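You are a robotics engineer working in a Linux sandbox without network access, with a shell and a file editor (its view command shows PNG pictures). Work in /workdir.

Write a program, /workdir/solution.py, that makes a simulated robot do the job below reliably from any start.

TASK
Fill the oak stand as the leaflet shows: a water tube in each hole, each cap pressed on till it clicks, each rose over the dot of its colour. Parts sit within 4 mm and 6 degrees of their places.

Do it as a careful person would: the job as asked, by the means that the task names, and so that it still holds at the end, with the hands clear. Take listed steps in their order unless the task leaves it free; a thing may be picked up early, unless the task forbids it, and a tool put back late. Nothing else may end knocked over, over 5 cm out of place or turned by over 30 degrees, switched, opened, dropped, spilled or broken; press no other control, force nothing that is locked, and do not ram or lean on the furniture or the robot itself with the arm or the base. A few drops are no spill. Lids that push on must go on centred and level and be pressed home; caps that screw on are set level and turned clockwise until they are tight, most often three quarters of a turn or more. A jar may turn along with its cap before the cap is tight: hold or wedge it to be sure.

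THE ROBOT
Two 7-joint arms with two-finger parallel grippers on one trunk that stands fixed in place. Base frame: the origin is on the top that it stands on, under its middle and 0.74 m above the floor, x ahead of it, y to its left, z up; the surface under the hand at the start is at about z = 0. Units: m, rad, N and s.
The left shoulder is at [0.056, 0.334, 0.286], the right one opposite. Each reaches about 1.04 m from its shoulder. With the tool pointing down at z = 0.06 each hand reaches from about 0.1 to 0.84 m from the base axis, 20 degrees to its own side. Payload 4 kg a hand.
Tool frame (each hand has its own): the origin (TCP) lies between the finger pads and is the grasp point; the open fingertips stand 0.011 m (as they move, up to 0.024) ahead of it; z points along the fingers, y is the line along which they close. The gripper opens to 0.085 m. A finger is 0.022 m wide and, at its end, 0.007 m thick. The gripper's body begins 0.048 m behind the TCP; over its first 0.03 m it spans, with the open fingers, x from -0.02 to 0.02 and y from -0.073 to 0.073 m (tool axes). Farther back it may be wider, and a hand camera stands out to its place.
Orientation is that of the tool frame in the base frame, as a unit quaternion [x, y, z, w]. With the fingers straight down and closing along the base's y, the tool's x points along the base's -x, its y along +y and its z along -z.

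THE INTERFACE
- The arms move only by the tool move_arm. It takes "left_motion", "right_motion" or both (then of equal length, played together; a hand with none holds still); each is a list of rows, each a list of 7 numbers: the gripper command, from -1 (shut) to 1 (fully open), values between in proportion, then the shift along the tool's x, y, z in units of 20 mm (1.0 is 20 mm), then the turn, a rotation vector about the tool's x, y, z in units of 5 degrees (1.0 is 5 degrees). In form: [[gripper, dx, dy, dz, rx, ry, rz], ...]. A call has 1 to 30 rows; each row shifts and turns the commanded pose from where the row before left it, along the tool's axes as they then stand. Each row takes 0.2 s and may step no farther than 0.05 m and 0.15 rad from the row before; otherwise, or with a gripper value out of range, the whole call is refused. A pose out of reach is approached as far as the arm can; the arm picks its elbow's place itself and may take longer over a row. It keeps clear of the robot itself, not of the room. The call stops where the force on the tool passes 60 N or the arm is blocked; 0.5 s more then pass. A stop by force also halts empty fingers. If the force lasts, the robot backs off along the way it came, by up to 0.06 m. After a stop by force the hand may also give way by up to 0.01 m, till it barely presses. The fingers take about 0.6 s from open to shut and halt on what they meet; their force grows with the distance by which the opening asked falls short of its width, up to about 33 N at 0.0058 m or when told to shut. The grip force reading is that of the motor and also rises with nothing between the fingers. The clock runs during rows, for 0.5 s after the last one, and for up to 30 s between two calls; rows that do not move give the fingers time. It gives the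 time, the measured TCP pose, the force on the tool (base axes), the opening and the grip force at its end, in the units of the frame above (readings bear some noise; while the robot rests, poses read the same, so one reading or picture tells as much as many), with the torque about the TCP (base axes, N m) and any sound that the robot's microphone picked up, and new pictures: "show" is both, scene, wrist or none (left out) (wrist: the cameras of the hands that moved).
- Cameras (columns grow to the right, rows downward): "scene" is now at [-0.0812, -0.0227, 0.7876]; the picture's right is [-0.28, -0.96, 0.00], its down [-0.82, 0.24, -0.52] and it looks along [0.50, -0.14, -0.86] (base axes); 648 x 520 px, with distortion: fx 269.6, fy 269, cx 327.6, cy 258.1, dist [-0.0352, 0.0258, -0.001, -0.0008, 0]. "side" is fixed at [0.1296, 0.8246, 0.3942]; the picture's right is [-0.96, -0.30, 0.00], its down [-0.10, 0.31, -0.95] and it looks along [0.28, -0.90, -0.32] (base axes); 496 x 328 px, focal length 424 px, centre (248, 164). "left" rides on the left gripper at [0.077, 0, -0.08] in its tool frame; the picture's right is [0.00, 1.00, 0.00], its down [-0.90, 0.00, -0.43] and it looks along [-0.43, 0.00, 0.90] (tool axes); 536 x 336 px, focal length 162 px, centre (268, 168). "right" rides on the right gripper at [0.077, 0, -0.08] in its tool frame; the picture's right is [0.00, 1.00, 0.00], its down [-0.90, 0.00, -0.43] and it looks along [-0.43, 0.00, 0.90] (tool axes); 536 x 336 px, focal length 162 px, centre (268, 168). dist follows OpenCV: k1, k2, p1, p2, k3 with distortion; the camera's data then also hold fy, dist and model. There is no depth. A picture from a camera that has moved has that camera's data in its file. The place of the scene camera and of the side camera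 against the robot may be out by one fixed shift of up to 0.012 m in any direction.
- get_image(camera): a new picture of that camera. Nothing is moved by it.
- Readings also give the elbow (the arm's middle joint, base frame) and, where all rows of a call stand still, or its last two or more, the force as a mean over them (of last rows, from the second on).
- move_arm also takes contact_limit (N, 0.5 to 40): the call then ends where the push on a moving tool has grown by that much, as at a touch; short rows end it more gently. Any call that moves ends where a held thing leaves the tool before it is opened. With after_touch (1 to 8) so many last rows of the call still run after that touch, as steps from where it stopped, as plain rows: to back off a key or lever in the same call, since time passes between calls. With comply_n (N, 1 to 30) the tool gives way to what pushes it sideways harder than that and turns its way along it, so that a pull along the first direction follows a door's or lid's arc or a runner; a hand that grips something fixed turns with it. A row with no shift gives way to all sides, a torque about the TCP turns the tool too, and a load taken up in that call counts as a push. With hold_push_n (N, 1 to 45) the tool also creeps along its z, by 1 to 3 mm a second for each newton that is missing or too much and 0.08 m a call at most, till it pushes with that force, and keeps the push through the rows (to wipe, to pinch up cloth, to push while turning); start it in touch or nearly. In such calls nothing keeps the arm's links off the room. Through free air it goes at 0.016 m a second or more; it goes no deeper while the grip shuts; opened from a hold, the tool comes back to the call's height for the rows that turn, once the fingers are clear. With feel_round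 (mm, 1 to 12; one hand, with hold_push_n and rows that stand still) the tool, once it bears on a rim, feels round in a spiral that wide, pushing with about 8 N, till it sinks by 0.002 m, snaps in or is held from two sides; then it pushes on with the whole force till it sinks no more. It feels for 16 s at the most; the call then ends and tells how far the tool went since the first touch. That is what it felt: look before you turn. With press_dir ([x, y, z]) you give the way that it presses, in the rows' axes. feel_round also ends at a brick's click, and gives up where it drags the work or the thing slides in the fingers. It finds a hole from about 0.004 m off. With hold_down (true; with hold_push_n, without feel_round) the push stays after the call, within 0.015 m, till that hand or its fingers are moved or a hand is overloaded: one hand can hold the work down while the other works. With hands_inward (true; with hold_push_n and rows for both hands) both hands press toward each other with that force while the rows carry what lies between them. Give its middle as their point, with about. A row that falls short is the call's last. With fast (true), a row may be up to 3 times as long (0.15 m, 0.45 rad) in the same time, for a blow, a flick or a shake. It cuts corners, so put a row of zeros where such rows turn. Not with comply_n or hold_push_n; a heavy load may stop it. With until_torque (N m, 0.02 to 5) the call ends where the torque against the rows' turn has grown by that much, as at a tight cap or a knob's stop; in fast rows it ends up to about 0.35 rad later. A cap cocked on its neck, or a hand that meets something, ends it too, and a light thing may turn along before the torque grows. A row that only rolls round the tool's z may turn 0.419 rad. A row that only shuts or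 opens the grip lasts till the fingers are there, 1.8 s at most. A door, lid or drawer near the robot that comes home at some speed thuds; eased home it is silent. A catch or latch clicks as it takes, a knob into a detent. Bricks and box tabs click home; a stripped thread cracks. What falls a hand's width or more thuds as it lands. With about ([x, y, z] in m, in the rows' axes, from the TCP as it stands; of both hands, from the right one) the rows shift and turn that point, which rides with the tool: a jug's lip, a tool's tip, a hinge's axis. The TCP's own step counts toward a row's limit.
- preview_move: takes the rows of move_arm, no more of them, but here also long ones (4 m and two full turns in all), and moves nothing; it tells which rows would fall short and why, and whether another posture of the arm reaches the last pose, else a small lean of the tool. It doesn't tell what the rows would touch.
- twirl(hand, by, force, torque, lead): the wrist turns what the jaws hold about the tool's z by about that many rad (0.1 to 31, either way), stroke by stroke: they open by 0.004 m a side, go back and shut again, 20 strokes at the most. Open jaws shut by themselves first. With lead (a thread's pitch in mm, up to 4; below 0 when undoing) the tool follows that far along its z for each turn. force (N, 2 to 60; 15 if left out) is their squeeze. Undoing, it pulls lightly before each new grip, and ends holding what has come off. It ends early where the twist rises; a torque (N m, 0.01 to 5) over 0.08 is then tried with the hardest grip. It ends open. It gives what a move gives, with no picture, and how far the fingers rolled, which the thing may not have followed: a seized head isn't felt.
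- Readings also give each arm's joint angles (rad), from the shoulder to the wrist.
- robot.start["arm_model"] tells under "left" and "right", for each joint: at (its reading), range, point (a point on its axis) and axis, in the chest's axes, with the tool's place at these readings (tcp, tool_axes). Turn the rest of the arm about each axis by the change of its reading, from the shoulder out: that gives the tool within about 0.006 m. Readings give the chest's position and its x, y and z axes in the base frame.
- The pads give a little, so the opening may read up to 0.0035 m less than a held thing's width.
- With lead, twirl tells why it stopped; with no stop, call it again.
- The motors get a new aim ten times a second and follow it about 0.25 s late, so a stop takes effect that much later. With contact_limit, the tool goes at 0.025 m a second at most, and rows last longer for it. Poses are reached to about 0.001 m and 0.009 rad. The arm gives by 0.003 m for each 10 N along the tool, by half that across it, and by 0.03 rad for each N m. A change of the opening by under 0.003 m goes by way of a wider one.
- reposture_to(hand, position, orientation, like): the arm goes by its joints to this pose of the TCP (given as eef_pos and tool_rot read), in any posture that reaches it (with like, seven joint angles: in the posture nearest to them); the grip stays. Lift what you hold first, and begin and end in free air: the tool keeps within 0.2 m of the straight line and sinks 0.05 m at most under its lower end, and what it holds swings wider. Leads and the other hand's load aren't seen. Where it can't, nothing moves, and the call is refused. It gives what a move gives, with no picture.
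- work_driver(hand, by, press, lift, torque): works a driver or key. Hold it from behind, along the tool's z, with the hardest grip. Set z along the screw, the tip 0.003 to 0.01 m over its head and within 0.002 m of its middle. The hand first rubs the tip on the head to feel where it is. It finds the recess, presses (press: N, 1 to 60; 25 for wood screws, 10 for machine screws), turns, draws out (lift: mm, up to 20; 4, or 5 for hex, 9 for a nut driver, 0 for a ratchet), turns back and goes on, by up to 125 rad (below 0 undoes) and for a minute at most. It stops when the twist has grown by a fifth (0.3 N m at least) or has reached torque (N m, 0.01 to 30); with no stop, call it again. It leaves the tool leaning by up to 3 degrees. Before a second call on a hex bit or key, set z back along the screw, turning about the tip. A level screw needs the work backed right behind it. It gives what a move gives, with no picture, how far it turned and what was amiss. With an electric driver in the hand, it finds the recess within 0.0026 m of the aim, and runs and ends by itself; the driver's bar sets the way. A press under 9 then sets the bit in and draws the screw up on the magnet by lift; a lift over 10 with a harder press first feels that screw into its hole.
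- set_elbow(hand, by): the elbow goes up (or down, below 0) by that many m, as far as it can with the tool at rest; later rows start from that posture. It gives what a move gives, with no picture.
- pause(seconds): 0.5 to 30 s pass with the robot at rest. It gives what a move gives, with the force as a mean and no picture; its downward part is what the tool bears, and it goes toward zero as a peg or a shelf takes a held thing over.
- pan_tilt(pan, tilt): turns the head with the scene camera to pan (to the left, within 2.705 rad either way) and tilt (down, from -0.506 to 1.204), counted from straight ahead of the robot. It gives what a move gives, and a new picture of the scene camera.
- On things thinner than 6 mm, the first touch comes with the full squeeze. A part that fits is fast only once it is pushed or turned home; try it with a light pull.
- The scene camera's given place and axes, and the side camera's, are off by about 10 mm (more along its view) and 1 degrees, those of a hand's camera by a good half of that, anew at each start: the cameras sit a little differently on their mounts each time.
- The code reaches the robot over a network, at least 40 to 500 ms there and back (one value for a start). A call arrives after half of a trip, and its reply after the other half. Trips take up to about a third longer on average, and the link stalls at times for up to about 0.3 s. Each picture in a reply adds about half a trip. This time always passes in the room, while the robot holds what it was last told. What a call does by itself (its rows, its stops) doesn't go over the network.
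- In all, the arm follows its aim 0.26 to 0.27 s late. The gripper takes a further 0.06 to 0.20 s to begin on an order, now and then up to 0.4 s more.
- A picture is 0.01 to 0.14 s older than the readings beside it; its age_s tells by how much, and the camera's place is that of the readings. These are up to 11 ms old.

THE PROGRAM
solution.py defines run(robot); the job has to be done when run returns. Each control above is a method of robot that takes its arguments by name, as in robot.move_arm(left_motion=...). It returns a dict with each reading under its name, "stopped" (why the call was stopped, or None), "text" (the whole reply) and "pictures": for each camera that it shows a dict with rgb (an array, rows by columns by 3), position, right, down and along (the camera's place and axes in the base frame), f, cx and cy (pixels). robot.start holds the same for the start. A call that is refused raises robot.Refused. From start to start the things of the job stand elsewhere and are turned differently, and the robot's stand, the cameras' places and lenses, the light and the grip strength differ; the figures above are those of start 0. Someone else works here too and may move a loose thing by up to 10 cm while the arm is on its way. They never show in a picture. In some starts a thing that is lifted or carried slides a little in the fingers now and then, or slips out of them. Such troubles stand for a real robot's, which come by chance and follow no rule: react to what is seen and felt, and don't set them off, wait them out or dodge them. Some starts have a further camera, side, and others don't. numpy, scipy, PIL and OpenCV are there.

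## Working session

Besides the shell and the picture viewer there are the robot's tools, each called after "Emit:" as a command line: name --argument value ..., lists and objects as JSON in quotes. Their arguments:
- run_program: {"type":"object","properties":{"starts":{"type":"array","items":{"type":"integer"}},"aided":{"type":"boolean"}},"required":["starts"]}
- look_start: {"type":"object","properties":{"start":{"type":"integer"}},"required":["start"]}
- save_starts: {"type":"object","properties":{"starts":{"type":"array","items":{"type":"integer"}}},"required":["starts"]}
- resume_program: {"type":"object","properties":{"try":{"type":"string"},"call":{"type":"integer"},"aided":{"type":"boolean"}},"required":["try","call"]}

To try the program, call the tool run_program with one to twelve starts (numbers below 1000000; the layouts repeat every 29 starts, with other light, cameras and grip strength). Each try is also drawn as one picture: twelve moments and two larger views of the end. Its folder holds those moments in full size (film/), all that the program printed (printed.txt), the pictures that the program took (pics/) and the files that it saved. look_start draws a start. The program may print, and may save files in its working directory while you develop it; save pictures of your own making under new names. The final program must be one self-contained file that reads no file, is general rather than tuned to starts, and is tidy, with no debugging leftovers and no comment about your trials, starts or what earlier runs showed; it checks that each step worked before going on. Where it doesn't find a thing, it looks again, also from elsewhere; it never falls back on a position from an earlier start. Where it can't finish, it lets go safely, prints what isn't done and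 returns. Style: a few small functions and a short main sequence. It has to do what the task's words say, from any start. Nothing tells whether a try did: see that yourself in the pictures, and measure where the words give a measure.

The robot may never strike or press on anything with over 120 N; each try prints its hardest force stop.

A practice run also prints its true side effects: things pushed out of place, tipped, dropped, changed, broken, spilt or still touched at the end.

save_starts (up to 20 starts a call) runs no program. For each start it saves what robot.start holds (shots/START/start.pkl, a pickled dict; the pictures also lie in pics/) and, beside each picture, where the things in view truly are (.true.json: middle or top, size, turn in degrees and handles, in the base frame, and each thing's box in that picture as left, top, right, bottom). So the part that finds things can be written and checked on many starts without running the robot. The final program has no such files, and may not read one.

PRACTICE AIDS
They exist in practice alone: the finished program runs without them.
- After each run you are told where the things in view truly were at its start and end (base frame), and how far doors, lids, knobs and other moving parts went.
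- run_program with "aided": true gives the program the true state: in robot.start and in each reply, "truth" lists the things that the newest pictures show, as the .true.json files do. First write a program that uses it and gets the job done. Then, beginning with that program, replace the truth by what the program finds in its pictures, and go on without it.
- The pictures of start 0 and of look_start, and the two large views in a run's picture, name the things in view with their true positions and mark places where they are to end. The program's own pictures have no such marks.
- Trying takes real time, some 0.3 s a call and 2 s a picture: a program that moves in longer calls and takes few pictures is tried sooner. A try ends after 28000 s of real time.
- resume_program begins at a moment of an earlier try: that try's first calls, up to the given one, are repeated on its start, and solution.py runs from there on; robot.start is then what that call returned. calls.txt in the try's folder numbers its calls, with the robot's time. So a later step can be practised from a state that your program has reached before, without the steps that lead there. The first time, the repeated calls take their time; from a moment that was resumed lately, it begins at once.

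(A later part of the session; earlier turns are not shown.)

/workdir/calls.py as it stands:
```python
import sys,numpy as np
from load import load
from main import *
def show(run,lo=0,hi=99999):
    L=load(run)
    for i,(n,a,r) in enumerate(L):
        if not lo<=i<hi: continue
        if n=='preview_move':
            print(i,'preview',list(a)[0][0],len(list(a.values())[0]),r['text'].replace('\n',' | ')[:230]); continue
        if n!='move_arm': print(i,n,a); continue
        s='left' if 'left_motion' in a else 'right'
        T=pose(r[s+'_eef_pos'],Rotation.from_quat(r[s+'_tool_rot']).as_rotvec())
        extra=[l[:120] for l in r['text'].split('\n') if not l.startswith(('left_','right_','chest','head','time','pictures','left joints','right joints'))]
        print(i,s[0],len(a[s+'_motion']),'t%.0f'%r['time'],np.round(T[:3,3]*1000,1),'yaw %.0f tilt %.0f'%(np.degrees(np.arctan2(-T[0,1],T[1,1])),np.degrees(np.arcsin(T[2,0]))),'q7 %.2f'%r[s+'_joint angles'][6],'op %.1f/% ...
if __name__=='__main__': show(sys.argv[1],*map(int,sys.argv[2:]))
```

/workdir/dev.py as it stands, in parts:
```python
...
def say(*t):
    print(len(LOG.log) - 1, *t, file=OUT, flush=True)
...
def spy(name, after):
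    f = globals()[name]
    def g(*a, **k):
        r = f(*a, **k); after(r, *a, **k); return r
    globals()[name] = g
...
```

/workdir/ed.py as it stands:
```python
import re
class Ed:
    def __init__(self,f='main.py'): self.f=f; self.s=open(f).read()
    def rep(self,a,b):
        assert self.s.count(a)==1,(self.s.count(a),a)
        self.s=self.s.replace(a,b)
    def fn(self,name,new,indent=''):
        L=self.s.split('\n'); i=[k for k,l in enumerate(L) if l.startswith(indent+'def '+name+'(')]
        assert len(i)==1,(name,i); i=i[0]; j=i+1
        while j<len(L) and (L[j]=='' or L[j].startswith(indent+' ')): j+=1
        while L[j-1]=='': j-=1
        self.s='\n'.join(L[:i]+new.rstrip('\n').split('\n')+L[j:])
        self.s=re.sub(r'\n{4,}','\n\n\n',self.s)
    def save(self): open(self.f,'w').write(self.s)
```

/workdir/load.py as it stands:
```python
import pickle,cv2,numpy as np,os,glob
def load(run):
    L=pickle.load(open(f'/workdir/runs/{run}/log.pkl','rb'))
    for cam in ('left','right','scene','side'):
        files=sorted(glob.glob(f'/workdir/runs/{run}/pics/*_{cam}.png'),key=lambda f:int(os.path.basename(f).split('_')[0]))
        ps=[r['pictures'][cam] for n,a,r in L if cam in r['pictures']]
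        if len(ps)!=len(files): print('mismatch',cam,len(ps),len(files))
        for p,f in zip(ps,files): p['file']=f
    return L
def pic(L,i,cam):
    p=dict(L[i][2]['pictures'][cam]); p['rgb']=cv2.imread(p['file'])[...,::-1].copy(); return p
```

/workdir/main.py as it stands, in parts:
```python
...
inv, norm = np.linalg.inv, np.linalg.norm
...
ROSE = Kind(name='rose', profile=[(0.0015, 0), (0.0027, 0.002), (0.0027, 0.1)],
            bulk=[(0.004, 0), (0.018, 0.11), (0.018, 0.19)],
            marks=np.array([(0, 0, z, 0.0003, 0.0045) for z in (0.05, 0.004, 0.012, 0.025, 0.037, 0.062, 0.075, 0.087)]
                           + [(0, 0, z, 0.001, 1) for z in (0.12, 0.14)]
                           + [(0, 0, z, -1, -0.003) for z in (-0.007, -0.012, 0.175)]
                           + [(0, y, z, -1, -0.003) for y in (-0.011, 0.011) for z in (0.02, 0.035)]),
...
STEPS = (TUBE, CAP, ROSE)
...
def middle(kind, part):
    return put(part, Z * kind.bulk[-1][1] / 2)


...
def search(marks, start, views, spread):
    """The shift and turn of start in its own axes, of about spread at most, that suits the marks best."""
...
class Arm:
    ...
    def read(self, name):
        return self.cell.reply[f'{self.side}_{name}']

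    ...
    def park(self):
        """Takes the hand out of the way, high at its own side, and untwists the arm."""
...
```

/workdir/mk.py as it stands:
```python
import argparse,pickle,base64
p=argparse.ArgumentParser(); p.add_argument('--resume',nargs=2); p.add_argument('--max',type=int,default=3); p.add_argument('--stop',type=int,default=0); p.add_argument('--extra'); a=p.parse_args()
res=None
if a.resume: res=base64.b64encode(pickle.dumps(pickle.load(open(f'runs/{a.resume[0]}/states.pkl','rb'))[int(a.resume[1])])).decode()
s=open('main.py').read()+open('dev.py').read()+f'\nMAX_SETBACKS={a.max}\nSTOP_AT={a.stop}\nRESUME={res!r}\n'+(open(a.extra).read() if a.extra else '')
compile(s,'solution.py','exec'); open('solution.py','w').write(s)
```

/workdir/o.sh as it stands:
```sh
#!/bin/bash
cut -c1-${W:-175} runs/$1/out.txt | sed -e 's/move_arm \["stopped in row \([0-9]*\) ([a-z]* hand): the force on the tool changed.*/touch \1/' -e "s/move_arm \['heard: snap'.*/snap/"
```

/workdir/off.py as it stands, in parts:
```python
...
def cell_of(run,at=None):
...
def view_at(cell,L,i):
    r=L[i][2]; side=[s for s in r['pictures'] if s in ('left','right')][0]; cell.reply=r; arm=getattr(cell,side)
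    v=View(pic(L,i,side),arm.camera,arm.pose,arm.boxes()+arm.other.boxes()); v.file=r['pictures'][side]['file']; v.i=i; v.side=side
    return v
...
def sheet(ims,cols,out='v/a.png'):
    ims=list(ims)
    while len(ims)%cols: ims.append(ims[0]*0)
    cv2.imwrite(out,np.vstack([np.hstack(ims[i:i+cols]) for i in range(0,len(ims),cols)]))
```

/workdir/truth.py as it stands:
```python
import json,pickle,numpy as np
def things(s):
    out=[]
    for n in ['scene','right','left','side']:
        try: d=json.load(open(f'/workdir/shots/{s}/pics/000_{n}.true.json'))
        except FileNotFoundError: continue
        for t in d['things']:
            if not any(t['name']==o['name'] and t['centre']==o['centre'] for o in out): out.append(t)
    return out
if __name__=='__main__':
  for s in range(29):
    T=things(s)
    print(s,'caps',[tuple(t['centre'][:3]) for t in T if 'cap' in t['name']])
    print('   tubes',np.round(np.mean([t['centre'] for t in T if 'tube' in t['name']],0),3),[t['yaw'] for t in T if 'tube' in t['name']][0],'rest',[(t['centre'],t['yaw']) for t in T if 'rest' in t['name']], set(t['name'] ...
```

```bash
cd /workdir; ./o.sh 023_start14 | cut -c1-150
```

```text
4 PICK rose 0 right (0, -90) [ 266.2 -467.1   32.1] lean 93.5@-12 t=579
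5   measure rose [ 266.  -469.9   32. ] lean 93.5@-11 moved [-0.  -1.5  0.4] turned 1.4 [0.92] err [-0.7 -0.3 -0.8] true tilt 93
7   measure rose [ 266.3 -470.    32. ] lean 93.5@-11 moved [-0.  -0.   0.3] turned 0.0 [0.91 1.  ] err [-0.5 -0.3 -0.8] true tilt 93
17     . move_arm ['stopped in row 2 (right hand): the held thing left the tool; the commanded pose is now the measured one']
20   picked 41.4 4.3
23   carried [272.3   8.6 306.1] cam 131 41.4 4.8 [-0.1  0.9 -0.6  1.8 -0.9  1.4 -0.7]
25   watch True left 45 wanted [-137.   43.] dist 158.5 tilt 30 [-0.2  0.4 -0.6  2.1 -0.3  0.9  0.6]
27   measure rose [263.4  15.7 139.1] lean 0.6@7 moved [-0.2 -0.1  0.2] turned 0.5 [0.96 1.  ] err [-0.6  0.8  0.1] true tilt 0
32   push False foot [  0.6   0.3 -71. ] F [0.1, 0.1, -0.6]
33 TRUTH err [ -0.9   0.4 -11. ] true tilt 0
35 TRUTH err [-0.9  0.4 -2. ] true tilt 1
38 TRUTH err [-0.9  0.4 -2. ] true tilt 1
42 PICK rose 1 right (0, -90) [ 310.2 -256.5   32.1] lean 93.5@-4 t=638
43   measure rose [ 305.9 -252.6   32.3] lean 93.5@-6 moved [ 0.   1.5 -4.6] turned 2.4 [1.] err [-0.8  0.9  0.5] true tilt 94
45   measure rose [ 306.3 -252.5   32.3] lean 93.5@-6 moved [-0.   0.4  0.3] turned 0.2 [0.96 1.  ] err [-0.5  1.4  0.5] true tilt 94
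47     . touch 6
56     . move_arm ['stopped in row 2 (right hand): the held thing left the tool; the commanded pose is now the measured one']
61   picked 38.9 5.5
63   carried [275.9 -68.7 309.7] cam 112 38.9 5.5 [-0.   0.8 -0.2  1.9 -0.9  1.8 -0.4]
65   watch True left 45 wanted [-137.   43.] dist 189.6 tilt 30 [-0.1  0.5 -0.6  2.  -0.3  1.   0.5]
67   measure rose [264.2 -57.7 141.7] lean 0.4@116 moved [1.1 0.  0.2] turned 0.4 [0.76 1.  ] err [-1.1 -0.1 -0.3] true tilt 1
72   push True foot [  0.9  -0.6 -76.5] F [0.8, 0.4, -1.2]
73 TRUTH err [-1.9  0.4 -6. ] true tilt 1
75 TRUTH err [-0.9  0.4 -1. ] true tilt 1
78 TRUTH err [-0.9  0.4 -1. ] true tilt 1
78 STATE [3, 3, 2, 2, 2] t=690 cpu 2
82 PICK rose 2 right (0, -90) [ 255.6 -545.6   32.1] lean 93.5@-8 t=699
83   measure rose [ 252.6 -542.7   32.3] lean 93.5@-9 moved [ 0.   1.3 -3.4] turned 1.3 [0.87] err [ 0.1  1.  -0.5] true tilt 94
85   measure rose [ 252.8 -542.6   32.2] lean 93.5@-9 moved [0.  0.3 0.2] turned 0.3 [0.85 0.99] err [ 0.4  1.5 -0.6] true tilt 94
87     . touch 6
101   picked 40.0 4.7
103   carried [ 275.4 -142.5  311.5] cam 164 40.0 5.2 [-0.2  0.8 -0.1  1.9 -0.8  1.9 -0.4]
105   watch True left 45 wanted [-137.   43.] dist 188.9 tilt 30 [ 0.6  0.7  0.1  1.3 -0.6  1.3 -2.7]
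107   measure rose [ 261.7 -132.3  143.2] lean 0.7@21 moved [ 0.2  0.5 -0.3] turned 0.5 [0.5 1. ] err [-2.2 -0.9  0.2] true tilt 0
111   push True foot [ -0.2   0.7 -80.4] F [-0.1, 0.3, -1.1]
115   is_seated True err [ 0.1 -0.6 -1. ] true tilt 2
115 STATE [3, 3, 3, 2, 2] t=747 cpu 3
119 PICK rose 3 right (0, -90) [ 298.7 -327.1   32.1] lean 93.5@-12 t=758
120   measure rose [ 293.2 -325.    32.4] lean 93.5@-11 moved [ 0.   1.6 -5.8] turned 0.8 [1.] err [-0.8 -1.4 -0.4] true tilt 94
122   measure rose [ 293.3 -324.9   32.4] lean 93.5@-10 moved [0.  0.7 0.1] turned 0.7 [0.85 0.99] err [-0.5 -0.2 -0.4] true tilt 94
135   picked 39.8 6.4
137   carried [ 272.6 -209.4  309. ] cam 173 39.9 5.5 [-0.3  0.8 -0.1  1.9 -0.6  1.9 -0.4]
139   watch True left 45 wanted [-137.   43.] dist 190.5 tilt 30 [ 0.8  0.8  0.2  1.1 -0.7  1.3 -2.8]
141   measure rose [ 271.8 -193.6  140.9] lean 3.2@-135 moved [ 1.6 -0.8 -1.3] turned 3.5 [0.67 1.  ] err [-0.   0.7 -0.2] true tilt 4
144   measure rose [ 265.7 -201.6  141. ] lean 0.2@170 moved [ 0.2 -0.2 -0. ] turned 0.3 [0.74 1.  ] err [-0.6  0.4  0. ] true tilt 1
146   push True foot [ -1.1   1.3 -80.4] F [-1.0, 0.4, -0.6]
152   is_seated True err [ 0.   1.4 -1. ] true tilt 2
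152 STATE [3, 3, 3, 3, 2] t=805 cpu 4
156 PICK rose 4 right (0, -90) [ 280.6 -398.1   32.1] lean 93.5@-8 t=816
157   measure rose [ 279.4 -398.    32.1] lean 93.5@-8 moved [ 0.  -0.3 -1.2] turned 0.2 [0.92] err [ 0.2  2.5 -2.7] true tilt 93
159   measure rose [ 279.5 -397.8   32.1] lean 93.5@-8 moved [0.  0.4 0.1] turned 0.3 [0.87 0.99] err [ 0.4  3.1 -2.7] true tilt 93
161     . touch 7
175     . move_arm ['stopped in row 5 (right hand): the held thing left the tool; the commanded pose is now the measured one']
175 SETBACK the rose did not come up
198 STOCK 6 [(array([362., 240.]), 25), (array([ 382., -416.]), -12), (array([624.8,  88. ]), 0)] 
    rose [ 280.6 -400.6   32.1] lean 93.5@-8 [0.93 1.92 1.71 1.34 0.03]
200 PICK rose 4 right (0, -90) [ 280.6 -400.6   32.1] lean 93.5@-8 t=886
201   measure rose [ 278.7 -398.5   32.2] lean 93.5@-10 moved [ 0.   0.2 -2.1] turned 1.8 [0.95] err [-0.8  3.4 -2.6] true tilt 93
203   measure rose [ 278.8 -398.6   32.2] lean 93.5@-9 moved [0.  0.5 0.1] turned 0.6 [0.9  0.99] err [-0.5  4.3 -2.6] true tilt 93
205     . touch 7
221   picked 34.9 5.8
224   carried [ 277.8 -284.7  309.9] cam 124 34.9 5.4 [-0.4  0.8 -0.1  1.8 -0.5  2.1 -0.3]
226   watch True left 45 wanted [-137.   43.] dist 189.4 tilt 45 [ 0.5  0.7 -0.3  1.6 -0.7  1.   0.5]
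228   measure rose [ 263.8 -274.5  142.8] lean 1.7@7 moved [-2.  -1.3  0.6] turned 1.5 [0.85 1.  ] err [-4.4 -2.1  0.7] true tilt 1
230   push True foot [ -0.    0.1 -79. ] F [0.5, -1.0, -0.4]
235   is_seated True err [-3.  -0.6 -1. ] true tilt 2
```

```bash
cd /workdir; python3 calls.py 023_start14 159 177 | cut -c1-150;python3 calls.py 023_start14 204 222 | cut -c1-150; cat > t1.py <<'E'
from off import *
run='023_start14'; L=load(run); cell=cell_of(run)
ims=[]
for i in (159,203,227,140):
    v=view_at(cell,L,i)
    im=cv2.imread(v.file)[100:300,168:368]; ims.append(cv2.resize(im,None,fx=2,fy=2,interpolation=cv2.INTER_CUBIC))
sheet(ims,4)
E
python3 t1.py
```

```text
159 r 1 t820 [ 446.7 -422.6   68. ] yaw -8 tilt 4 q7 -2.39 op 52.3/0.1 F [0.4, 0.2, -0.1] ['552_right'] 
160 r 1 t821 [ 446.3 -420.3   62.9] yaw -8 tilt 3 q7 -2.38 op 52.3/0.0 F [0.5, 0.5, 0.3]  
161 r 7 t823 [ 445.8 -420.6   35.1] yaw -8 tilt 3 q7 -2.33 op 52.3/0.0 F [-0.6, -0.5, 0.5]  ['stopped in row 7 (right hand): the force on the tool cha
162 r 1 t824 [ 446.9 -420.5   38.3] yaw -8 tilt 3 q7 -2.33 op 52.3/0.1 F [0.9, 0.3, -0.4]  
163 r 2 t825 [ 446.4 -420.9   37.9] yaw -8 tilt 3 q7 -2.33 op 56.8/0.0 F [-0.4, -0.7, -0.6]  
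164 r 2 t826 [ 446.4 -420.9   37.9] yaw -8 tilt 3 q7 -2.33 op 48.8/0.0 F [-0.8, -0.4, 0.2]  
165 r 2 t828 [ 446.4 -420.9   37.9] yaw -8 tilt 3 q7 -2.33 op 54.1/0.1 F [-0.3, 0.2, -0.3]  
166 r 2 t829 [ 446.4 -420.9   37.8] yaw -8 tilt 3 q7 -2.33 op 46.6/0.2 F [-0.3, 0.0, 0.0]  
167 r 2 t830 [ 446.4 -420.8   37.8] yaw -8 tilt 3 q7 -2.33 op 50.7/0.1 F [0.0, 0.0, -0.1]  
168 r 2 t831 [ 446.4 -420.9   37.8] yaw -8 tilt 3 q7 -2.33 op 44.0/0.0 F [0.2, -0.5, 0.7]  
169 r 2 t832 [ 446.4 -420.9   37.8] yaw -8 tilt 3 q7 -2.33 op 48.1/0.1 F [-1.1, -0.2, -1.4]  
170 r 2 t834 [ 446.4 -420.9   37.8] yaw -8 tilt 3 q7 -2.33 op 40.7/0.0 F [0.0, 0.9, 0.1]  
171 r 2 t835 [ 446.4 -420.8   37.8] yaw -8 tilt 3 q7 -2.33 op 44.6/0.1 F [0.0, 0.3, 0.5]  
172 r 2 t836 [ 446.4 -420.9   37.8] yaw -8 tilt 3 q7 -2.33 op 37.8/0.0 F [0.4, -0.4, -0.3]  
173 r 2 t837 [ 446.4 -420.9   37.8] yaw -8 tilt 3 q7 -2.33 op 42.1/0.1 F [-0.6, -0.3, -1.2]  
174 r 2 t838 [ 446.4 -420.9   37.8] yaw -8 tilt 3 q7 -2.33 op 36.6/4.0 F [-0.8, -0.3, 0.7]  
175 r 6 t840 [ 445.6 -421.1   66.1] yaw -8 tilt 3 q7 -2.37 op 35.6/0.1 F [0.4, 0.0, 0.3]  ['stopped in row 5 (right hand): the held thing left the too
176 preview r 27 every row is in reach
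204 r 1 t891 [ 445.2 -425.9   63. ] yaw -9 tilt 3 q7 2.69 op 52.5/0.0 F [-1.0, 0.1, 0.4]  
205 r 7 t893 [ 445.5 -425.4   34.8] yaw -9 tilt 3 q7 2.65 op 52.5/0.1 F [0.1, -1.3, 1.8]  ['stopped in row 7 (right hand): the force on the tool chang
206 r 1 t894 [ 445.1 -425.4   37.9] yaw -9 tilt 3 q7 2.65 op 52.5/0.0 F [-0.2, 0.4, 0.7]  
207 r 2 t895 [ 445.2 -425.6   38.2] yaw -9 tilt 3 q7 2.65 op 56.2/0.0 F [-0.6, 0.1, 0.6]  
208 r 2 t896 [ 445.2 -425.5   38.2] yaw -9 tilt 3 q7 2.65 op 49.3/0.1 F [-0.1, 0.1, 0.3]  
209 r 2 t898 [ 445.2 -425.5   38.1] yaw -9 tilt 3 q7 2.65 op 52.9/0.0 F [0.7, 0.1, 0.3]  
210 r 2 t899 [ 445.2 -425.5   38.1] yaw -9 tilt 3 q7 2.65 op 46.5/0.1 F [0.6, -0.9, 0.1]  
211 r 2 t900 [ 445.2 -425.5   38. ] yaw -9 tilt 3 q7 2.65 op 50.6/0.0 F [-0.1, -0.9, -0.4]  
212 r 2 t901 [ 445.2 -425.5   38. ] yaw -9 tilt 3 q7 2.65 op 43.4/0.0 F [0.3, 0.1, -0.1]  
213 r 2 t902 [ 445.2 -425.5   38. ] yaw -9 tilt 3 q7 2.65 op 48.4/0.1 F [0.5, -0.6, 0.1]  
214 r 2 t904 [ 445.2 -425.5   37.9] yaw -9 tilt 3 q7 2.65 op 40.9/0.1 F [0.3, 0.8, 0.2]  
215 r 2 t905 [ 445.2 -425.5   37.9] yaw -9 tilt 3 q7 2.65 op 45.0/0.1 F [-0.7, 0.2, -0.6]  
216 r 2 t906 [ 445.2 -425.5   37.8] yaw -9 tilt 3 q7 2.65 op 38.4/0.0 F [0.9, -0.7, -0.3]  
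217 r 2 t907 [ 445.2 -425.5   37.8] yaw -9 tilt 3 q7 2.65 op 42.3/0.1 F [-0.6, 0.0, 0.1]  
218 r 2 t909 [ 445.2 -425.5   37.8] yaw -9 tilt 3 q7 2.65 op 36.1/0.5 F [0.6, 0.4, -0.1]  
219 r 2 t910 [ 445.2 -425.5   37.7] yaw -9 tilt 3 q7 2.65 op 39.5/0.0 F [0.7, 0.4, 0.3]  
220 r 2 t912 [ 445.2 -425.5   37.9] yaw -9 tilt 3 q7 2.65 op 34.9/5.9 F [-0.4, -0.1, 0.6]  
221 r 6 t913 [ 444.7 -425.7   98. ] yaw -9 tilt 3 q7 2.73 op 34.9/5.8 F [0.7, -0.4, -0.4]  
```

View /workdir/v/a.png

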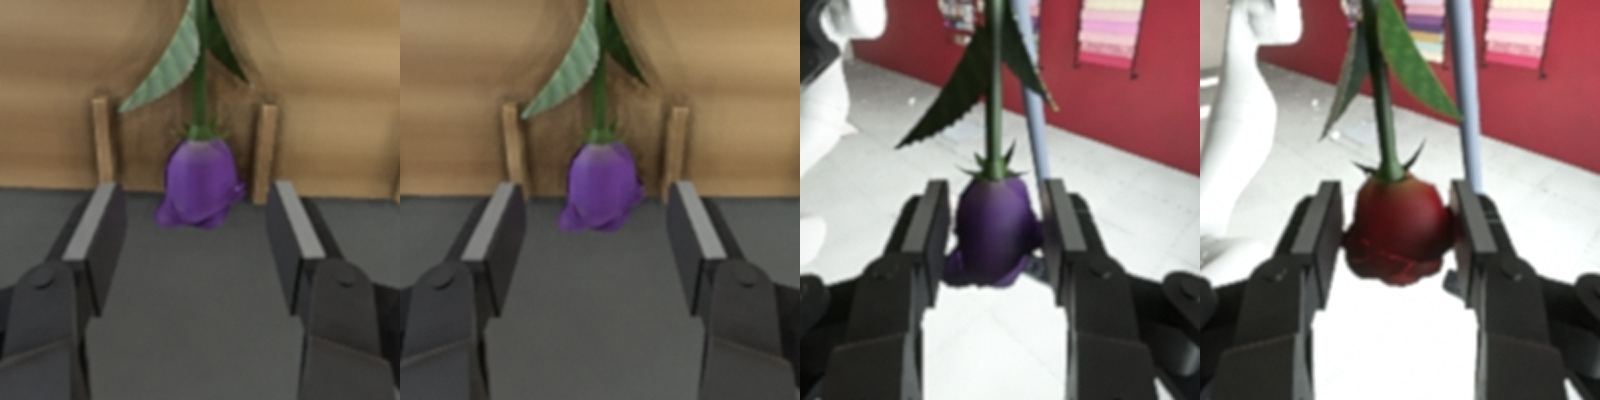

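```bash
cd /workdir; cat > e1.py <<'E'
from ed import Ed
e=Ed()
e.rep("arm.read('grip_force') < 3.5:","arm.read('grip_force') < 7:")
e.rep("(0.05 if blocked else 0.003)","(0.05 if blocked else 0.002)")
e.rep('''                cell.filled[hole] += 1
            else:
                print(f'not done: the {kind.name} of hole {hole + 1} from the left')
''','''                cell.filled[hole] += 1
''')
e.rep('''        print(f'not done: {setback}')
    for arm in cell.arms:
        arm.park()
''','''        print(setback)
    for arm in cell.arms:
        arm.park()
    for hole, count in enumerate(cell.filled):
        for kind in STEPS[count:]:
            print(f'not done: the {kind.name} of hole {hole + 1} from the left')
''')
e.rep("beyond=-0.002","beyond=-0.003")
e.save()
E
python3 e1.py; python3 mk.py --max 4
```

```text
(no output)
```

Emit:
run_program --starts '[8,1,15,9]' --aided true

```text
start 8: the program crashed; ended at 47 s after 25 calls; force stops 0; side effects: none; picture: runs/024_start8/film.png
truly, at the start (base frame, m): water tube middle [0.175, 0.329, 0.045], turned -96.0 degrees; single rose middle [0.343, -0.382, 0.027], turned -95.0 degrees; water tube middle [0.169, 0.274, 0.045], turned -96.0 degrees; single rose middle [0.364, -0.157, 0.026], turned -88.0 degrees; water tube middle [0.164, 0.218, 0.045], turned -96.0 degrees; single rose middle [0.336, -0.456, 0.027], turned -94.0 degrees; water tube middle [0.228, 0.296, 0.045], turned -96.0 degrees; single rose middle [0.357, -0.237, 0.027], turned -97.0 degrees; water tube middle [0.222, 0.24, 0.045], turned -96.0 degrees; single rose middle [0.35, -0.309, 0.029], turned -92.0 degrees; pierced cap middle [0.012, 0.138, 0.007], turned 14.0 degrees; pierced cap middle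 [0.324, 0.245, 0.007], turned 130.0 degrees; pierced cap middle [0.284, 0.186, 0.007], turned -14.0 degrees; pierced cap middle [0.063, 0.401, 0.007], turned -88.0 degrees; pierced cap middle [0.317, 0.299, 0.007], turned -24.0 degrees; leaflet middle [0.467, 0.116, 0.133], turned -90.0 degrees
truly, at the end (base frame, m): water tube middle [0.175, 0.329, 0.045], turned -96.0 degrees; single rose middle [0.343, -0.382, 0.027], turned -95.0 degrees; water tube middle [0.169, 0.274, 0.045], turned -96.0 degrees; single rose middle [0.364, -0.157, 0.026], turned -88.0 degrees; water tube middle [0.164, 0.218, 0.045], turned -96.0 degrees; single rose middle [0.336, -0.456, 0.027], turned -94.0 degrees; water tube middle [0.228, 0.296, 0.045], turned -96.0 degrees; single rose middle [0.357, -0.237, 0.027], turned -97.0 degrees; water tube middle [0.222, 0.24, 0.045], turned -96.0 degrees; single rose middle [0.35, -0.309, 0.029], turned -92.0 degrees; pierced cap middle [0.012, 0.138, 0.007], turned 14.0 degrees; pierced cap middle [0.324, 0.245, 0.007], turned 130.0 degrees; pierced cap middle [0.284, 0.186, 0.007], turned -14.0 degrees; pierced cap middle [0.063, 0.401, 0.007], turned -88.0 degrees; pierced cap middle [0.317, 0.299, 0.007], turned -24.0 degrees; cork mat middle [0.25, 0.05, 0.002], turned -90.0 degrees
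Traceback (most recent call last):
  File "solution.py", line 1176, in run
    _run(LOG)
    ~~~~^^^^^
  File "solution.py", line 1063, in run
    get_bearings(cell)
    ~~~~~~~~~~~~^^^^^^
  File "solution.py", line 1109, in g
    r = f(*a, **k); after(r, *a, **k); return r
  File "solution.py", line 677, in get_bearings
    take_stock(cell, wide)
    ~~~~~~~~~~^^^^^^^^^^^^
  File "solution.py", line 1109, in g
    r = f(*a, **k); after(r, *a, **k); return r
                    ~~~~~^^^^^^^^^^^^
  File "solution.py", line 1126, in <lambda>
    spy('take_stock', lambda r, cell, views: say('STOCK', len(views), [(mm(T[:2, 3]), round(bearing(T[:3, 0]))) for T, s in cell.furniture], *[f'\n    {k.name} {ps(p)} ' + (str(norm(cell.dots - c, axis=1).round(2)) if c is not None else '') for k, p, c in cell.loose]))
                                                                                                                                                                                      ~~~~~~~~~~^~~
ValueError: operands could not be broadcast together with shapes (0,) (3,)

start 1: the program crashed; ended at 60 s after 27 calls; force stops 0; side effects: none; picture: runs/024_start1/film.png
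truly, at the start (base frame, m): water tube middle [0.258, 0.391, 0.045], turned -84.0 degrees; single rose middle [0.429, -0.288, 0.027], turned -79.0 degrees; water tube middle [0.264, 0.335, 0.045], turned -84.0 degrees; single rose middle [0.384, -0.066, 0.026], turned -72.0 degrees; water tube middle [0.27, 0.279, 0.045], turned -84.0 degrees; single rose middle [0.443, -0.361, 0.027], turned -77.0 degrees; water tube middle [0.317, 0.369, 0.045], turned -84.0 degrees; single rose middle [0.4, -0.144, 0.027], turned -80.0 degrees; water tube middle [0.323, 0.313, 0.045], turned -84.0 degrees; single rose middle [0.414, -0.215, 0.029], turned -75.0 degrees; pierced cap middle [0.142, 0.331, 0.007], turned -116.0 degrees; pierced cap middle [0.404, 0.211, 0.01], turned -163.0 degrees; pierced cap middle [0.384, 0.309, 0.007], turned -8.0 degrees; pierced cap middle [0.401, 0.078, 0.01], turned -90.0 degrees; pierced cap middle [0.353, 0.032, 0.007], turned 135.0 degrees; leaflet middle [0.554, 0.268, 0.133], turned -89.0 degrees
truly, at the end (base frame, m): water tube middle [0.258, 0.391, 0.045], turned -84.0 degrees; single rose middle [0.429, -0.288, 0.027], turned -79.0 degrees; water tube middle [0.264, 0.335, 0.045], turned -84.0 degrees; single rose middle [0.384, -0.066, 0.026], turned -72.0 degrees; water tube middle [0.27, 0.279, 0.045], turned -84.0 degrees; single rose middle [0.443, -0.361, 0.027], turned -77.0 degrees; water tube middle [0.317, 0.369, 0.045], turned -84.0 degrees; single rose middle [0.4, -0.144, 0.027], turned -80.0 degrees; water tube middle [0.323, 0.313, 0.045], turned -84.0 degrees; single rose middle [0.414, -0.215, 0.029], turned -75.0 degrees; pierced cap middle [0.142, 0.331, 0.007], turned -116.0 degrees; pierced cap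 middle [0.404, 0.211, 0.01], turned -163.0 degrees; pierced cap middle [0.384, 0.309, 0.007], turned -8.0 degrees; pierced cap middle [0.401, 0.078, 0.01], turned -90.0 degrees; pierced cap middle [0.353, 0.032, 0.007], turned 135.0 degrees; stem rest middle [0.421, -0.214, 0.018], turned -79.0 degrees
Traceback (most recent call last):
  File "solution.py", line 1176, in run
    _run(LOG)
    ~~~~^^^^^
  File "solution.py", line 1063, in run
    get_bearings(cell)
    ~~~~~~~~~~~~^^^^^^
  File "solution.py", line 1109, in g
    r = f(*a, **k); after(r, *a, **k); return r
  File "solution.py", line 677, in get_bearings
    take_stock(cell, wide)
    ~~~~~~~~~~^^^^^^^^^^^^
  File "solution.py", line 1109, in g
    r = f(*a, **k); after(r, *a, **k); return r
                    ~~~~~^^^^^^^^^^^^
  File "solution.py", line 1126, in <lambda>
    spy('take_stock', lambda r, cell, views: say('STOCK', len(views), [(mm(T[:2, 3]), round(bearing(T[:3, 0]))) for T, s in cell.furniture], *[f'\n    {k.name} {ps(p)} ' + (str(norm(cell.dots - c, axis=1).round(2)) if c is not None else '') for k, p, c in cell.loose]))
                                                                                                                                                                                      ~~~~~~~~~~^~~
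ValueError: operands could not be broadcast together with shapes (0,) (3,)

start 15: the program crashed; ended at 44 s after 25 calls; force stops 0; side effects: none; picture: runs/024_start15/film.png
truly, at the start (base frame, m): water tube middle [0.341, 0.429, 0.045], turned -94.0 degrees; single rose middle [0.47, -0.284, 0.027], turned -100.0 degrees; water tube middle [0.337, 0.373, 0.045], turned -94.0 degrees; single rose middle [0.509, -0.061, 0.026], turned -93.0 degrees; water tube middle [0.333, 0.317, 0.045], turned -94.0 degrees; single rose middle [0.457, -0.357, 0.027], turned -99.0 degrees; water tube middle [0.395, 0.397, 0.045], turned -94.0 degrees; single rose middle [0.496, -0.14, 0.027], turned -101.0 degrees; water tube middle [0.391, 0.342, 0.045], turned -94.0 degrees; single rose middle [0.483, -0.211, 0.029], turned -97.0 degrees; pierced cap middle [0.201, 0.353, 0.007], turned 159.0 degrees; pierced cap middle [0.485, 0.029, 0.007], turned 47.0 degrees; pierced cap middle [0.428, 0.254, 0.007], turned -1.0 degrees; pierced cap middle [0.339, 0.087, 0.011], turned -17.0 degrees; pierced cap middle [0.139, 0.325, 0.007], turned 48.0 degrees; leaflet middle [0.588, 0.29, 0.133], turned -84.0 degrees
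truly, at the end (base frame, m): water tube middle [0.341, 0.429, 0.045], turned -94.0 degrees; single rose middle [0.47, -0.284, 0.027], turned -100.0 degrees; water tube middle [0.337, 0.373, 0.045], turned -94.0 degrees; single rose middle [0.509, -0.061, 0.026], turned -93.0 degrees; water tube middle [0.333, 0.317, 0.045], turned -94.0 degrees; single rose middle [0.457, -0.357, 0.027], turned -99.0 degrees; water tube middle [0.395, 0.397, 0.045], turned -94.0 degrees; single rose middle [0.496, -0.14, 0.027], turned -101.0 degrees; water tube middle [0.391, 0.342, 0.045], turned -94.0 degrees; single rose middle [0.483, -0.211, 0.029], turned -97.0 degrees; pierced cap middle [0.201, 0.353, 0.007], turned 159.0 degrees; pierced cap middle [0.485, 0.029, 0.007], turned 47.0 degrees; pierced cap middle [0.428, 0.254, 0.007], turned -1.0 degrees; pierced cap middle [0.339, 0.087, 0.011], turned -17.0 degrees; pierced cap middle [0.139, 0.325, 0.007], turned 48.0 degrees; stem rest middle [0.49, -0.213, 0.018], turned -100.0 degrees
Traceback (most recent call last):
  File "solution.py", line 1176, in run
    _run(LOG)
    ~~~~^^^^^
  File "solution.py", line 1063, in run
    get_bearings(cell)
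    ~~~~~~~~~~~~^^^^^^
  File "solution.py", line 1109, in g
    r = f(*a, **k); after(r, *a, **k); return r
  File "solution.py", line 677, in get_bearings
    take_stock(cell, wide)
    ~~~~~~~~~~^^^^^^^^^^^^
  File "solution.py", line 1109, in g
    r = f(*a, **k); after(r, *a, **k); return r
                    ~~~~~^^^^^^^^^^^^
  File "solution.py", line 1126, in <lambda>
    spy('take_stock', lambda r, cell, views: say('STOCK', len(views), [(mm(T[:2, 3]), round(bearing(T[:3, 0]))) for T, s in cell.furniture], *[f'\n    {k.name} {ps(p)} ' + (str(norm(cell.dots - c, axis=1).round(2)) if c is not None else '') for k, p, c in cell.loose]))
                                                                                                                                                                                      ~~~~~~~~~~^~~
ValueError: operands could not be broadcast together with shapes (0,) (3,)

start 9: the program crashed; ended at 51 s after 24 calls; force stops 0; side effects: none; picture: runs/024_start9/film.png
truly, at the start (base frame, m): water tube middle [0.229, 0.291, 0.045], turned -94.0 degrees; single rose middle [0.261, -0.454, 0.027], turned -101.0 degrees; water tube middle [0.225, 0.235, 0.045], turned -94.0 degrees; single rose middle [0.304, -0.232, 0.026], turned -94.0 degrees; water tube middle [0.221, 0.18, 0.045], turned -94.0 degrees; single rose middle [0.246, -0.527, 0.027], turned -100.0 degrees; water tube middle [0.283, 0.259, 0.045], turned -94.0 degrees; single rose middle [0.289, -0.311, 0.027], turned -103.0 degrees; water tube middle [0.279, 0.204, 0.045], turned -94.0 degrees; single rose middle [0.275, -0.382, 0.029], turned -98.0 degrees; pierced cap middle [0.341, 0.215, 0.007], turned 27.0 degrees; pierced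 cap middle [0.116, -0.022, 0.007], turned 74.0 degrees; pierced cap middle [0.211, 0.025, 0.007], turned 92.0 degrees; pierced cap middle [0.072, 0.167, 0.007], turned -45.0 degrees; pierced cap middle [0.337, -0.143, 0.007], turned -34.0 degrees; leaflet middle [0.52, 0.096, 0.133], turned -88.0 degrees
truly, at the end (base frame, m): water tube middle [0.229, 0.291, 0.045], turned -94.0 degrees; single rose middle [0.261, -0.454, 0.027], turned -101.0 degrees; water tube middle [0.225, 0.235, 0.045], turned -94.0 degrees; single rose middle [0.304, -0.232, 0.026], turned -94.0 degrees; water tube middle [0.221, 0.18, 0.045], turned -94.0 degrees; single rose middle [0.246, -0.527, 0.027], turned -100.0 degrees; water tube middle [0.283, 0.259, 0.045], turned -94.0 degrees; single rose middle [0.289, -0.311, 0.027], turned -103.0 degrees; water tube middle [0.279, 0.204, 0.045], turned -94.0 degrees; single rose middle [0.275, -0.382, 0.029], turned -98.0 degrees; pierced cap middle [0.341, 0.215, 0.007], turned 27.0 degrees; pierced cap middle [0.116, -0.022, 0.007], turned 74.0 degrees; pierced cap middle [0.211, 0.025, 0.007], turned 92.0 degrees; pierced cap middle [0.072, 0.167, 0.007], turned -45.0 degrees; pierced cap middle [0.337, -0.143, 0.007], turned -34.0 degrees; cork mat middle [0.3, 0.0, 0.002], turned -90.0 degrees
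Traceback (most recent call last):
  File "solution.py", line 1176, in run
    _run(LOG)
    ~~~~^^^^^
  File "solution.py", line 1063, in run
    get_bearings(cell)
    ~~~~~~~~~~~~^^^^^^
  File "solution.py", line 1109, in g
    r = f(*a, **k); after(r, *a, **k); return r
  File "solution.py", line 677, in get_bearings
    take_stock(cell, wide)
    ~~~~~~~~~~^^^^^^^^^^^^
  File "solution.py", line 1109, in g
    r = f(*a, **k); after(r, *a, **k); return r
                    ~~~~~^^^^^^^^^^^^
  File "solution.py", line 1126, in <lambda>
    spy('take_stock', lambda r, cell, views: say('STOCK', len(views), [(mm(T[:2, 3]), round(bearing(T[:3, 0]))) for T, s in cell.furniture], *[f'\n    {k.name} {ps(p)} ' + (str(norm(cell.dots - c, axis=1).round(2)) if c is not None else '') for k, p, c in cell.loose]))
                                                                                                                                                                                      ~~~~~~~~~~^~~
ValueError: operands could not be broadcast together with shapes (0,) (3,)
```

```bash
cd /workdir; cat > e1.py <<'E'
from ed import Ed
import re
e=Ed('dev.py')
e.s=re.sub(r"spy\('take_stock'.*\n","""spy('take_stock', lambda r, cell, views: len(cell.dots) and say('STOCK', len(views), *[f'{k.name[0]}{np.rint(middle(k, p) * 1000).astype(int).tolist()}' + ('L' if p[2, 2] < 0.7 and k is not ROSE else '') + (f'{norm(cell.dots - c, axis=1).argmin()}/{norm(cell.dots - c, axis=1).min():.2f}' if c is not None else '') for k, p, c in cell.loose]))\n""",e.s)
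e.save()
E
python3 e1.py; python3 mk.py --max 4; cat > s.sh <<'E'
#!/bin/bash
# summary: setbacks, touches, weak shares, big errors
python3 - "$@" <<'P'
import sys,re
for run in sys.argv[1:]:
    print('==',run)
    lines=open(f'/workdir/runs/{run}/out.txt').read().split('\n'); last=''
    for l in lines:
        show=False
        if 'PICK' in l: last=' '.join(l.split()[:7]); continue
        if re.search('SETBACK|REFUSED|out of reach|thud|left the tool|push False|is_seated False|watch False|DROPPED|look_again|set_down|blocked|force stop|CALIB',l): show=True
        m=re.search(r'measure (\w+).*turned (\S+) \[([\d. ]+)\]( err \[([-\d. ]+)\])?',l)
        if m:
            sh=[float(x) for x in m.group(3).split()]; er=[abs(float(x)) for x in (m.group(5) or '0').split()]
            if min(sh)<0.5 or max(er)>(5 if m.group(1)=='rose' else 2) or float(m.group(2))>6: show=True
        m=re.search(r'is_seated True err \[([-\d. ]+)\] true tilt (\d+)',l)
        if m and (max(abs(float(x)) for x in m.group(1).split())>3.2 or int(m.group(2))>2): show=True
        m=re.search(r'hollow (\S+)',l)
        if m and float(m.group(1))>1.3: show=True
        m=re.search(r'picked (\S+) (\S+)',l)
        if m and 'rose' in last and float(m.group(2))>11.5: show=True
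        if show:
            if last: print(last); last=''
            print(re.sub(r'move_arm \[.','',l)[:170])
    print([l for l in lines if 'STATE' in l][-1:])
P
E
chmod +x s.sh
```

```text
(no output)
```

Emit:
run_program --starts '[8,1,15,9]' --aided true

```text
start 8: the program ran to its end; ended at 874 s after 516 calls; force stops 0; side effects: none; picture: runs/025_start8/film.png
truly, at the start (base frame, m): water tube middle [0.175, 0.329, 0.045], turned -96.0 degrees; single rose middle [0.343, -0.382, 0.027], turned -95.0 degrees; water tube middle [0.169, 0.274, 0.045], turned -96.0 degrees; single rose middle [0.364, -0.157, 0.026], turned -88.0 degrees; water tube middle [0.164, 0.218, 0.045], turned -96.0 degrees; single rose middle [0.336, -0.456, 0.027], turned -94.0 degrees; water tube middle [0.228, 0.296, 0.045], turned -96.0 degrees; single rose middle [0.357, -0.237, 0.027], turned -97.0 degrees; water tube middle [0.222, 0.24, 0.045], turned -96.0 degrees; single rose middle [0.35, -0.309, 0.029], turned -92.0 degrees; pierced cap middle [0.012, 0.138, 0.007], turned 14.0 degrees; pierced cap middle [0.324, 0.245, 0.007], turned 130.0 degrees; pierced cap middle [0.284, 0.186, 0.007], turned -14.0 degrees; pierced cap middle [0.063, 0.401, 0.007], turned -88.0 degrees; pierced cap middle [0.317, 0.299, 0.007], turned -24.0 degrees; leaflet middle [0.467, 0.116, 0.133], turned -90.0 degrees
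truly, at the end (base frame, m): water tube middle [0.114, -0.008, 0.052], turned -67.0 degrees; single rose middle [0.117, 0.064, 0.111], turned 45.0 degrees; water tube middle [0.116, 0.065, 0.052], turned -47.0 degrees; single rose middle [0.364, -0.157, 0.026], turned -88.0 degrees; water tube middle [0.114, -0.224, 0.052], turned -95.0 degrees; single rose middle [0.336, -0.456, 0.027], turned -94.0 degrees; water tube middle [0.115, -0.08, 0.052], turned -79.0 degrees; single rose middle [0.357, -0.237, 0.027], turned -97.0 degrees; water tube middle [0.115, -0.152, 0.052], turned 117.0 degrees; single rose middle [0.35, -0.309, 0.029], turned -92.0 degrees; pierced cap middle [0.115, -0.152, 0.09], turned 67.0 degrees; pierced cap middle [0.115, -0.08, 0.09], turned 106.0 degrees; pierced cap middle [0.116, 0.065, 0.09], turned -13.0 degrees; pierced cap middle [0.114, -0.224, 0.09], turned -102.0 degrees; pierced cap middle [0.114, -0.008, 0.09], turned 67.0 degrees; cork mat middle [0.25, 0.05, 0.002], turned -90.0 degrees
hole 2: the tube did not stay in place
hole 3: the cap did not come up
hole 2: the rose cannot be reached
hole 2: the rose cannot be reached
stopped early

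start 1: the program ran to its end; ended at 1326 s after 807 calls; force stops 0; side effects: none; picture: runs/025_start1/film.png
truly, at the start (base frame, m): water tube middle [0.258, 0.391, 0.045], turned -84.0 degrees; single rose middle [0.429, -0.288, 0.027], turned -79.0 degrees; water tube middle [0.264, 0.335, 0.045], turned -84.0 degrees; single rose middle [0.384, -0.066, 0.026], turned -72.0 degrees; water tube middle [0.27, 0.279, 0.045], turned -84.0 degrees; single rose middle [0.443, -0.361, 0.027], turned -77.0 degrees; water tube middle [0.317, 0.369, 0.045], turned -84.0 degrees; single rose middle [0.4, -0.144, 0.027], turned -80.0 degrees; water tube middle [0.323, 0.313, 0.045], turned -84.0 degrees; single rose middle [0.414, -0.215, 0.029], turned -75.0 degrees; pierced cap middle [0.142, 0.331, 0.007], turned -116.0 degrees; pierced cap middle [0.404, 0.211, 0.01], turned -163.0 degrees; pierced cap middle [0.384, 0.309, 0.007], turned -8.0 degrees; pierced cap middle [0.401, 0.078, 0.01], turned -90.0 degrees; pierced cap middle [0.353, 0.032, 0.007], turned 135.0 degrees; leaflet middle [0.554, 0.268, 0.133], turned -89.0 degrees
truly, at the end (base frame, m): water tube middle [0.215, -0.124, 0.052], turned 66.0 degrees; single rose middle [0.216, 0.162, 0.111], turned 43.0 degrees; water tube middle [0.214, 0.021, 0.052], turned -89.0 degrees; single rose middle [0.218, 0.099, 0.11], turned -61.0 degrees; water tube middle [0.215, 0.164, 0.052], turned -84.0 degrees; single rose middle [0.217, 0.021, 0.11], turned 33.0 degrees; water tube middle [0.215, -0.052, 0.052], turned -25.0 degrees; single rose middle [0.216, -0.054, 0.11], turned 101.0 degrees; water tube middle [0.215, 0.093, 0.052], turned -135.0 degrees; single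 rose middle [0.218, -0.123, 0.11], turned 37.0 degrees; pierced cap middle [0.215, -0.125, 0.09], turned 31.0 degrees; pierced cap middle [0.217, 0.096, 0.09], turned -151.0 degrees; pierced cap middle [0.215, -0.053, 0.09], turned 158.0 degrees; pierced cap middle [0.215, 0.164, 0.09], turned -91.0 degrees; pierced cap middle [0.214, 0.021, 0.09], turned 135.0 degrees; tube block middle [0.292, 0.338, 0.015], turned -84.0 degrees
hole 3: the tube did not go in
hole 4: the cap did not go in
hole 5: the rose did not come up

start 15: the program ran to its end; ended at 1055 s after 616 calls; force stops 0; side effects: tube rose0 broken; tube rose1 broken; picture: runs/025_start15/film.png
truly, at the start (base frame, m): water tube middle [0.341, 0.429, 0.045], turned -94.0 degrees; single rose middle [0.47, -0.284, 0.027], turned -100.0 degrees; water tube middle [0.337, 0.373, 0.045], turned -94.0 degrees; single rose middle [0.509, -0.061, 0.026], turned -93.0 degrees; water tube middle [0.333, 0.317, 0.045], turned -94.0 degrees; single rose middle [0.457, -0.357, 0.027], turned -99.0 degrees; water tube middle [0.395, 0.397, 0.045], turned -94.0 degrees; single rose middle [0.496, -0.14, 0.027], turned -101.0 degrees; water tube middle [0.391, 0.342, 0.045], turned -94.0 degrees; single rose middle [0.483, -0.211, 0.029], turned -97.0 degrees; pierced cap middle [0.201, 0.353, 0.007], turned 159.0 degrees; pierced cap middle [0.485, 0.029, 0.007], turned 47.0 degrees; pierced cap middle [0.428, 0.254, 0.007], turned -1.0 degrees; pierced cap middle [0.339, 0.087, 0.011], turned -17.0 degrees; pierced cap middle [0.139, 0.325, 0.007], turned 48.0 degrees; leaflet middle [0.588, 0.29, 0.133], turned -84.0 degrees
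truly, at the end (base frame, m): water tube middle [0.265, 0.02, 0.052], turned -69.0 degrees; single rose middle [0.264, 0.165, 0.111], turned 43.0 degrees; water tube middle [0.266, -0.124, 0.052], turned -68.0 degrees; single rose middle [0.267, 0.094, 0.11], turned 8.0 degrees; water tube middle [0.264, 0.165, 0.052], turned -138.0 degrees; single rose middle [0.266, 0.02, 0.11], turned 35.0 degrees; water tube middle [0.265, -0.053, 0.052], turned -156.0 degrees; single rose middle [0.267, -0.056, 0.111], turned 54.0 degrees; water tube middle [0.265, 0.093, 0.052], turned -49.0 degrees; single rose middle [0.483, -0.212, 0.029], turned -97.0 degrees; pierced cap middle [0.266, -0.054, 0.09], turned -156.0 degrees; pierced cap middle [0.264, 0.165, 0.09], turned 67.0 degrees; pierced cap middle [0.265, 0.093, 0.09], turned 2.0 degrees; pierced cap middle [0.266, -0.124, 0.09], turned 178.0 degrees; pierced cap middle [0.265, 0.02, 0.09], turned -115.0 degrees; stem rest middle [0.49, -0.213, 0.018], turned -100.0 degrees
hole 2: the cap is not where it was seen
hole 4: the rose did not stay in place
hole 4: no rose was seen
hole 4: no rose was seen
stopped early

start 9: the program ran to its end; ended at 820 s after 382 calls; force stops 0; side effects: none; picture: runs/025_start9/film.png
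truly, at the start (base frame, m): water tube middle [0.229, 0.291, 0.045], turned -94.0 degrees; single rose middle [0.261, -0.454, 0.027], turned -101.0 degrees; water tube middle [0.225, 0.235, 0.045], turned -94.0 degrees; single rose middle [0.304, -0.232, 0.026], turned -94.0 degrees; water tube middle [0.221, 0.18, 0.045], turned -94.0 degrees; single rose middle [0.246, -0.527, 0.027], turned -100.0 degrees; water tube middle [0.283, 0.259, 0.045], turned -94.0 degrees; single rose middle [0.289, -0.311, 0.027], turned -103.0 degrees; water tube middle [0.279, 0.204, 0.045], turned -94.0 degrees; single rose middle [0.275, -0.382, 0.029], turned -98.0 degrees; pierced cap middle [0.341, 0.215, 0.007], turned 27.0 degrees; pierced cap middle [0.116, -0.022, 0.007], turned 74.0 degrees; pierced cap middle [0.211, 0.025, 0.007], turned 92.0 degrees; pierced cap middle [0.072, 0.167, 0.007], turned -45.0 degrees; pierced cap middle [0.337, -0.143, 0.007], turned -34.0 degrees; leaflet middle [0.52, 0.096, 0.133], turned -88.0 degrees
truly, at the end (base frame, m): water tube middle [0.165, 0.015, 0.052], turned -96.0 degrees; single rose middle [0.261, -0.454, 0.027], turned -101.0 degrees; water tube middle [0.165, -0.273, 0.052], turned -96.0 degrees; single rose middle [0.304, -0.232, 0.026], turned -94.0 degrees; water tube middle [0.166, -0.057, 0.052], turned -111.0 degrees; single rose middle [0.246, -0.527, 0.027], turned -100.0 degrees; water tube middle [0.165, -0.202, 0.052], turned -123.0 degrees; single rose middle [0.289, -0.311, 0.027], turned -103.0 degrees; water tube middle [0.165, -0.129, 0.052], turned -123.0 degrees; single rose middle [0.275, -0.382, 0.029], turned -98.0 degrees; pierced cap middle [0.165, 0.015, 0.09], turned 25.0 degrees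; pierced cap middle [0.116, -0.022, 0.007], turned 74.0 degrees; pierced cap middle [0.211, 0.025, 0.007], turned 92.0 degrees; pierced cap middle [0.165, -0.129, 0.09], turned -45.0 degrees; pierced cap middle [0.166, -0.057, 0.09], turned -32.0 degrees; cork mat middle [0.3, 0.0, 0.002], turned -90.0 degrees
hole 4: the cap cannot be reached
hole 4: the cap cannot be reached
hole 4: the cap cannot be reached
hole 4: the cap cannot be reached
stopped early
```

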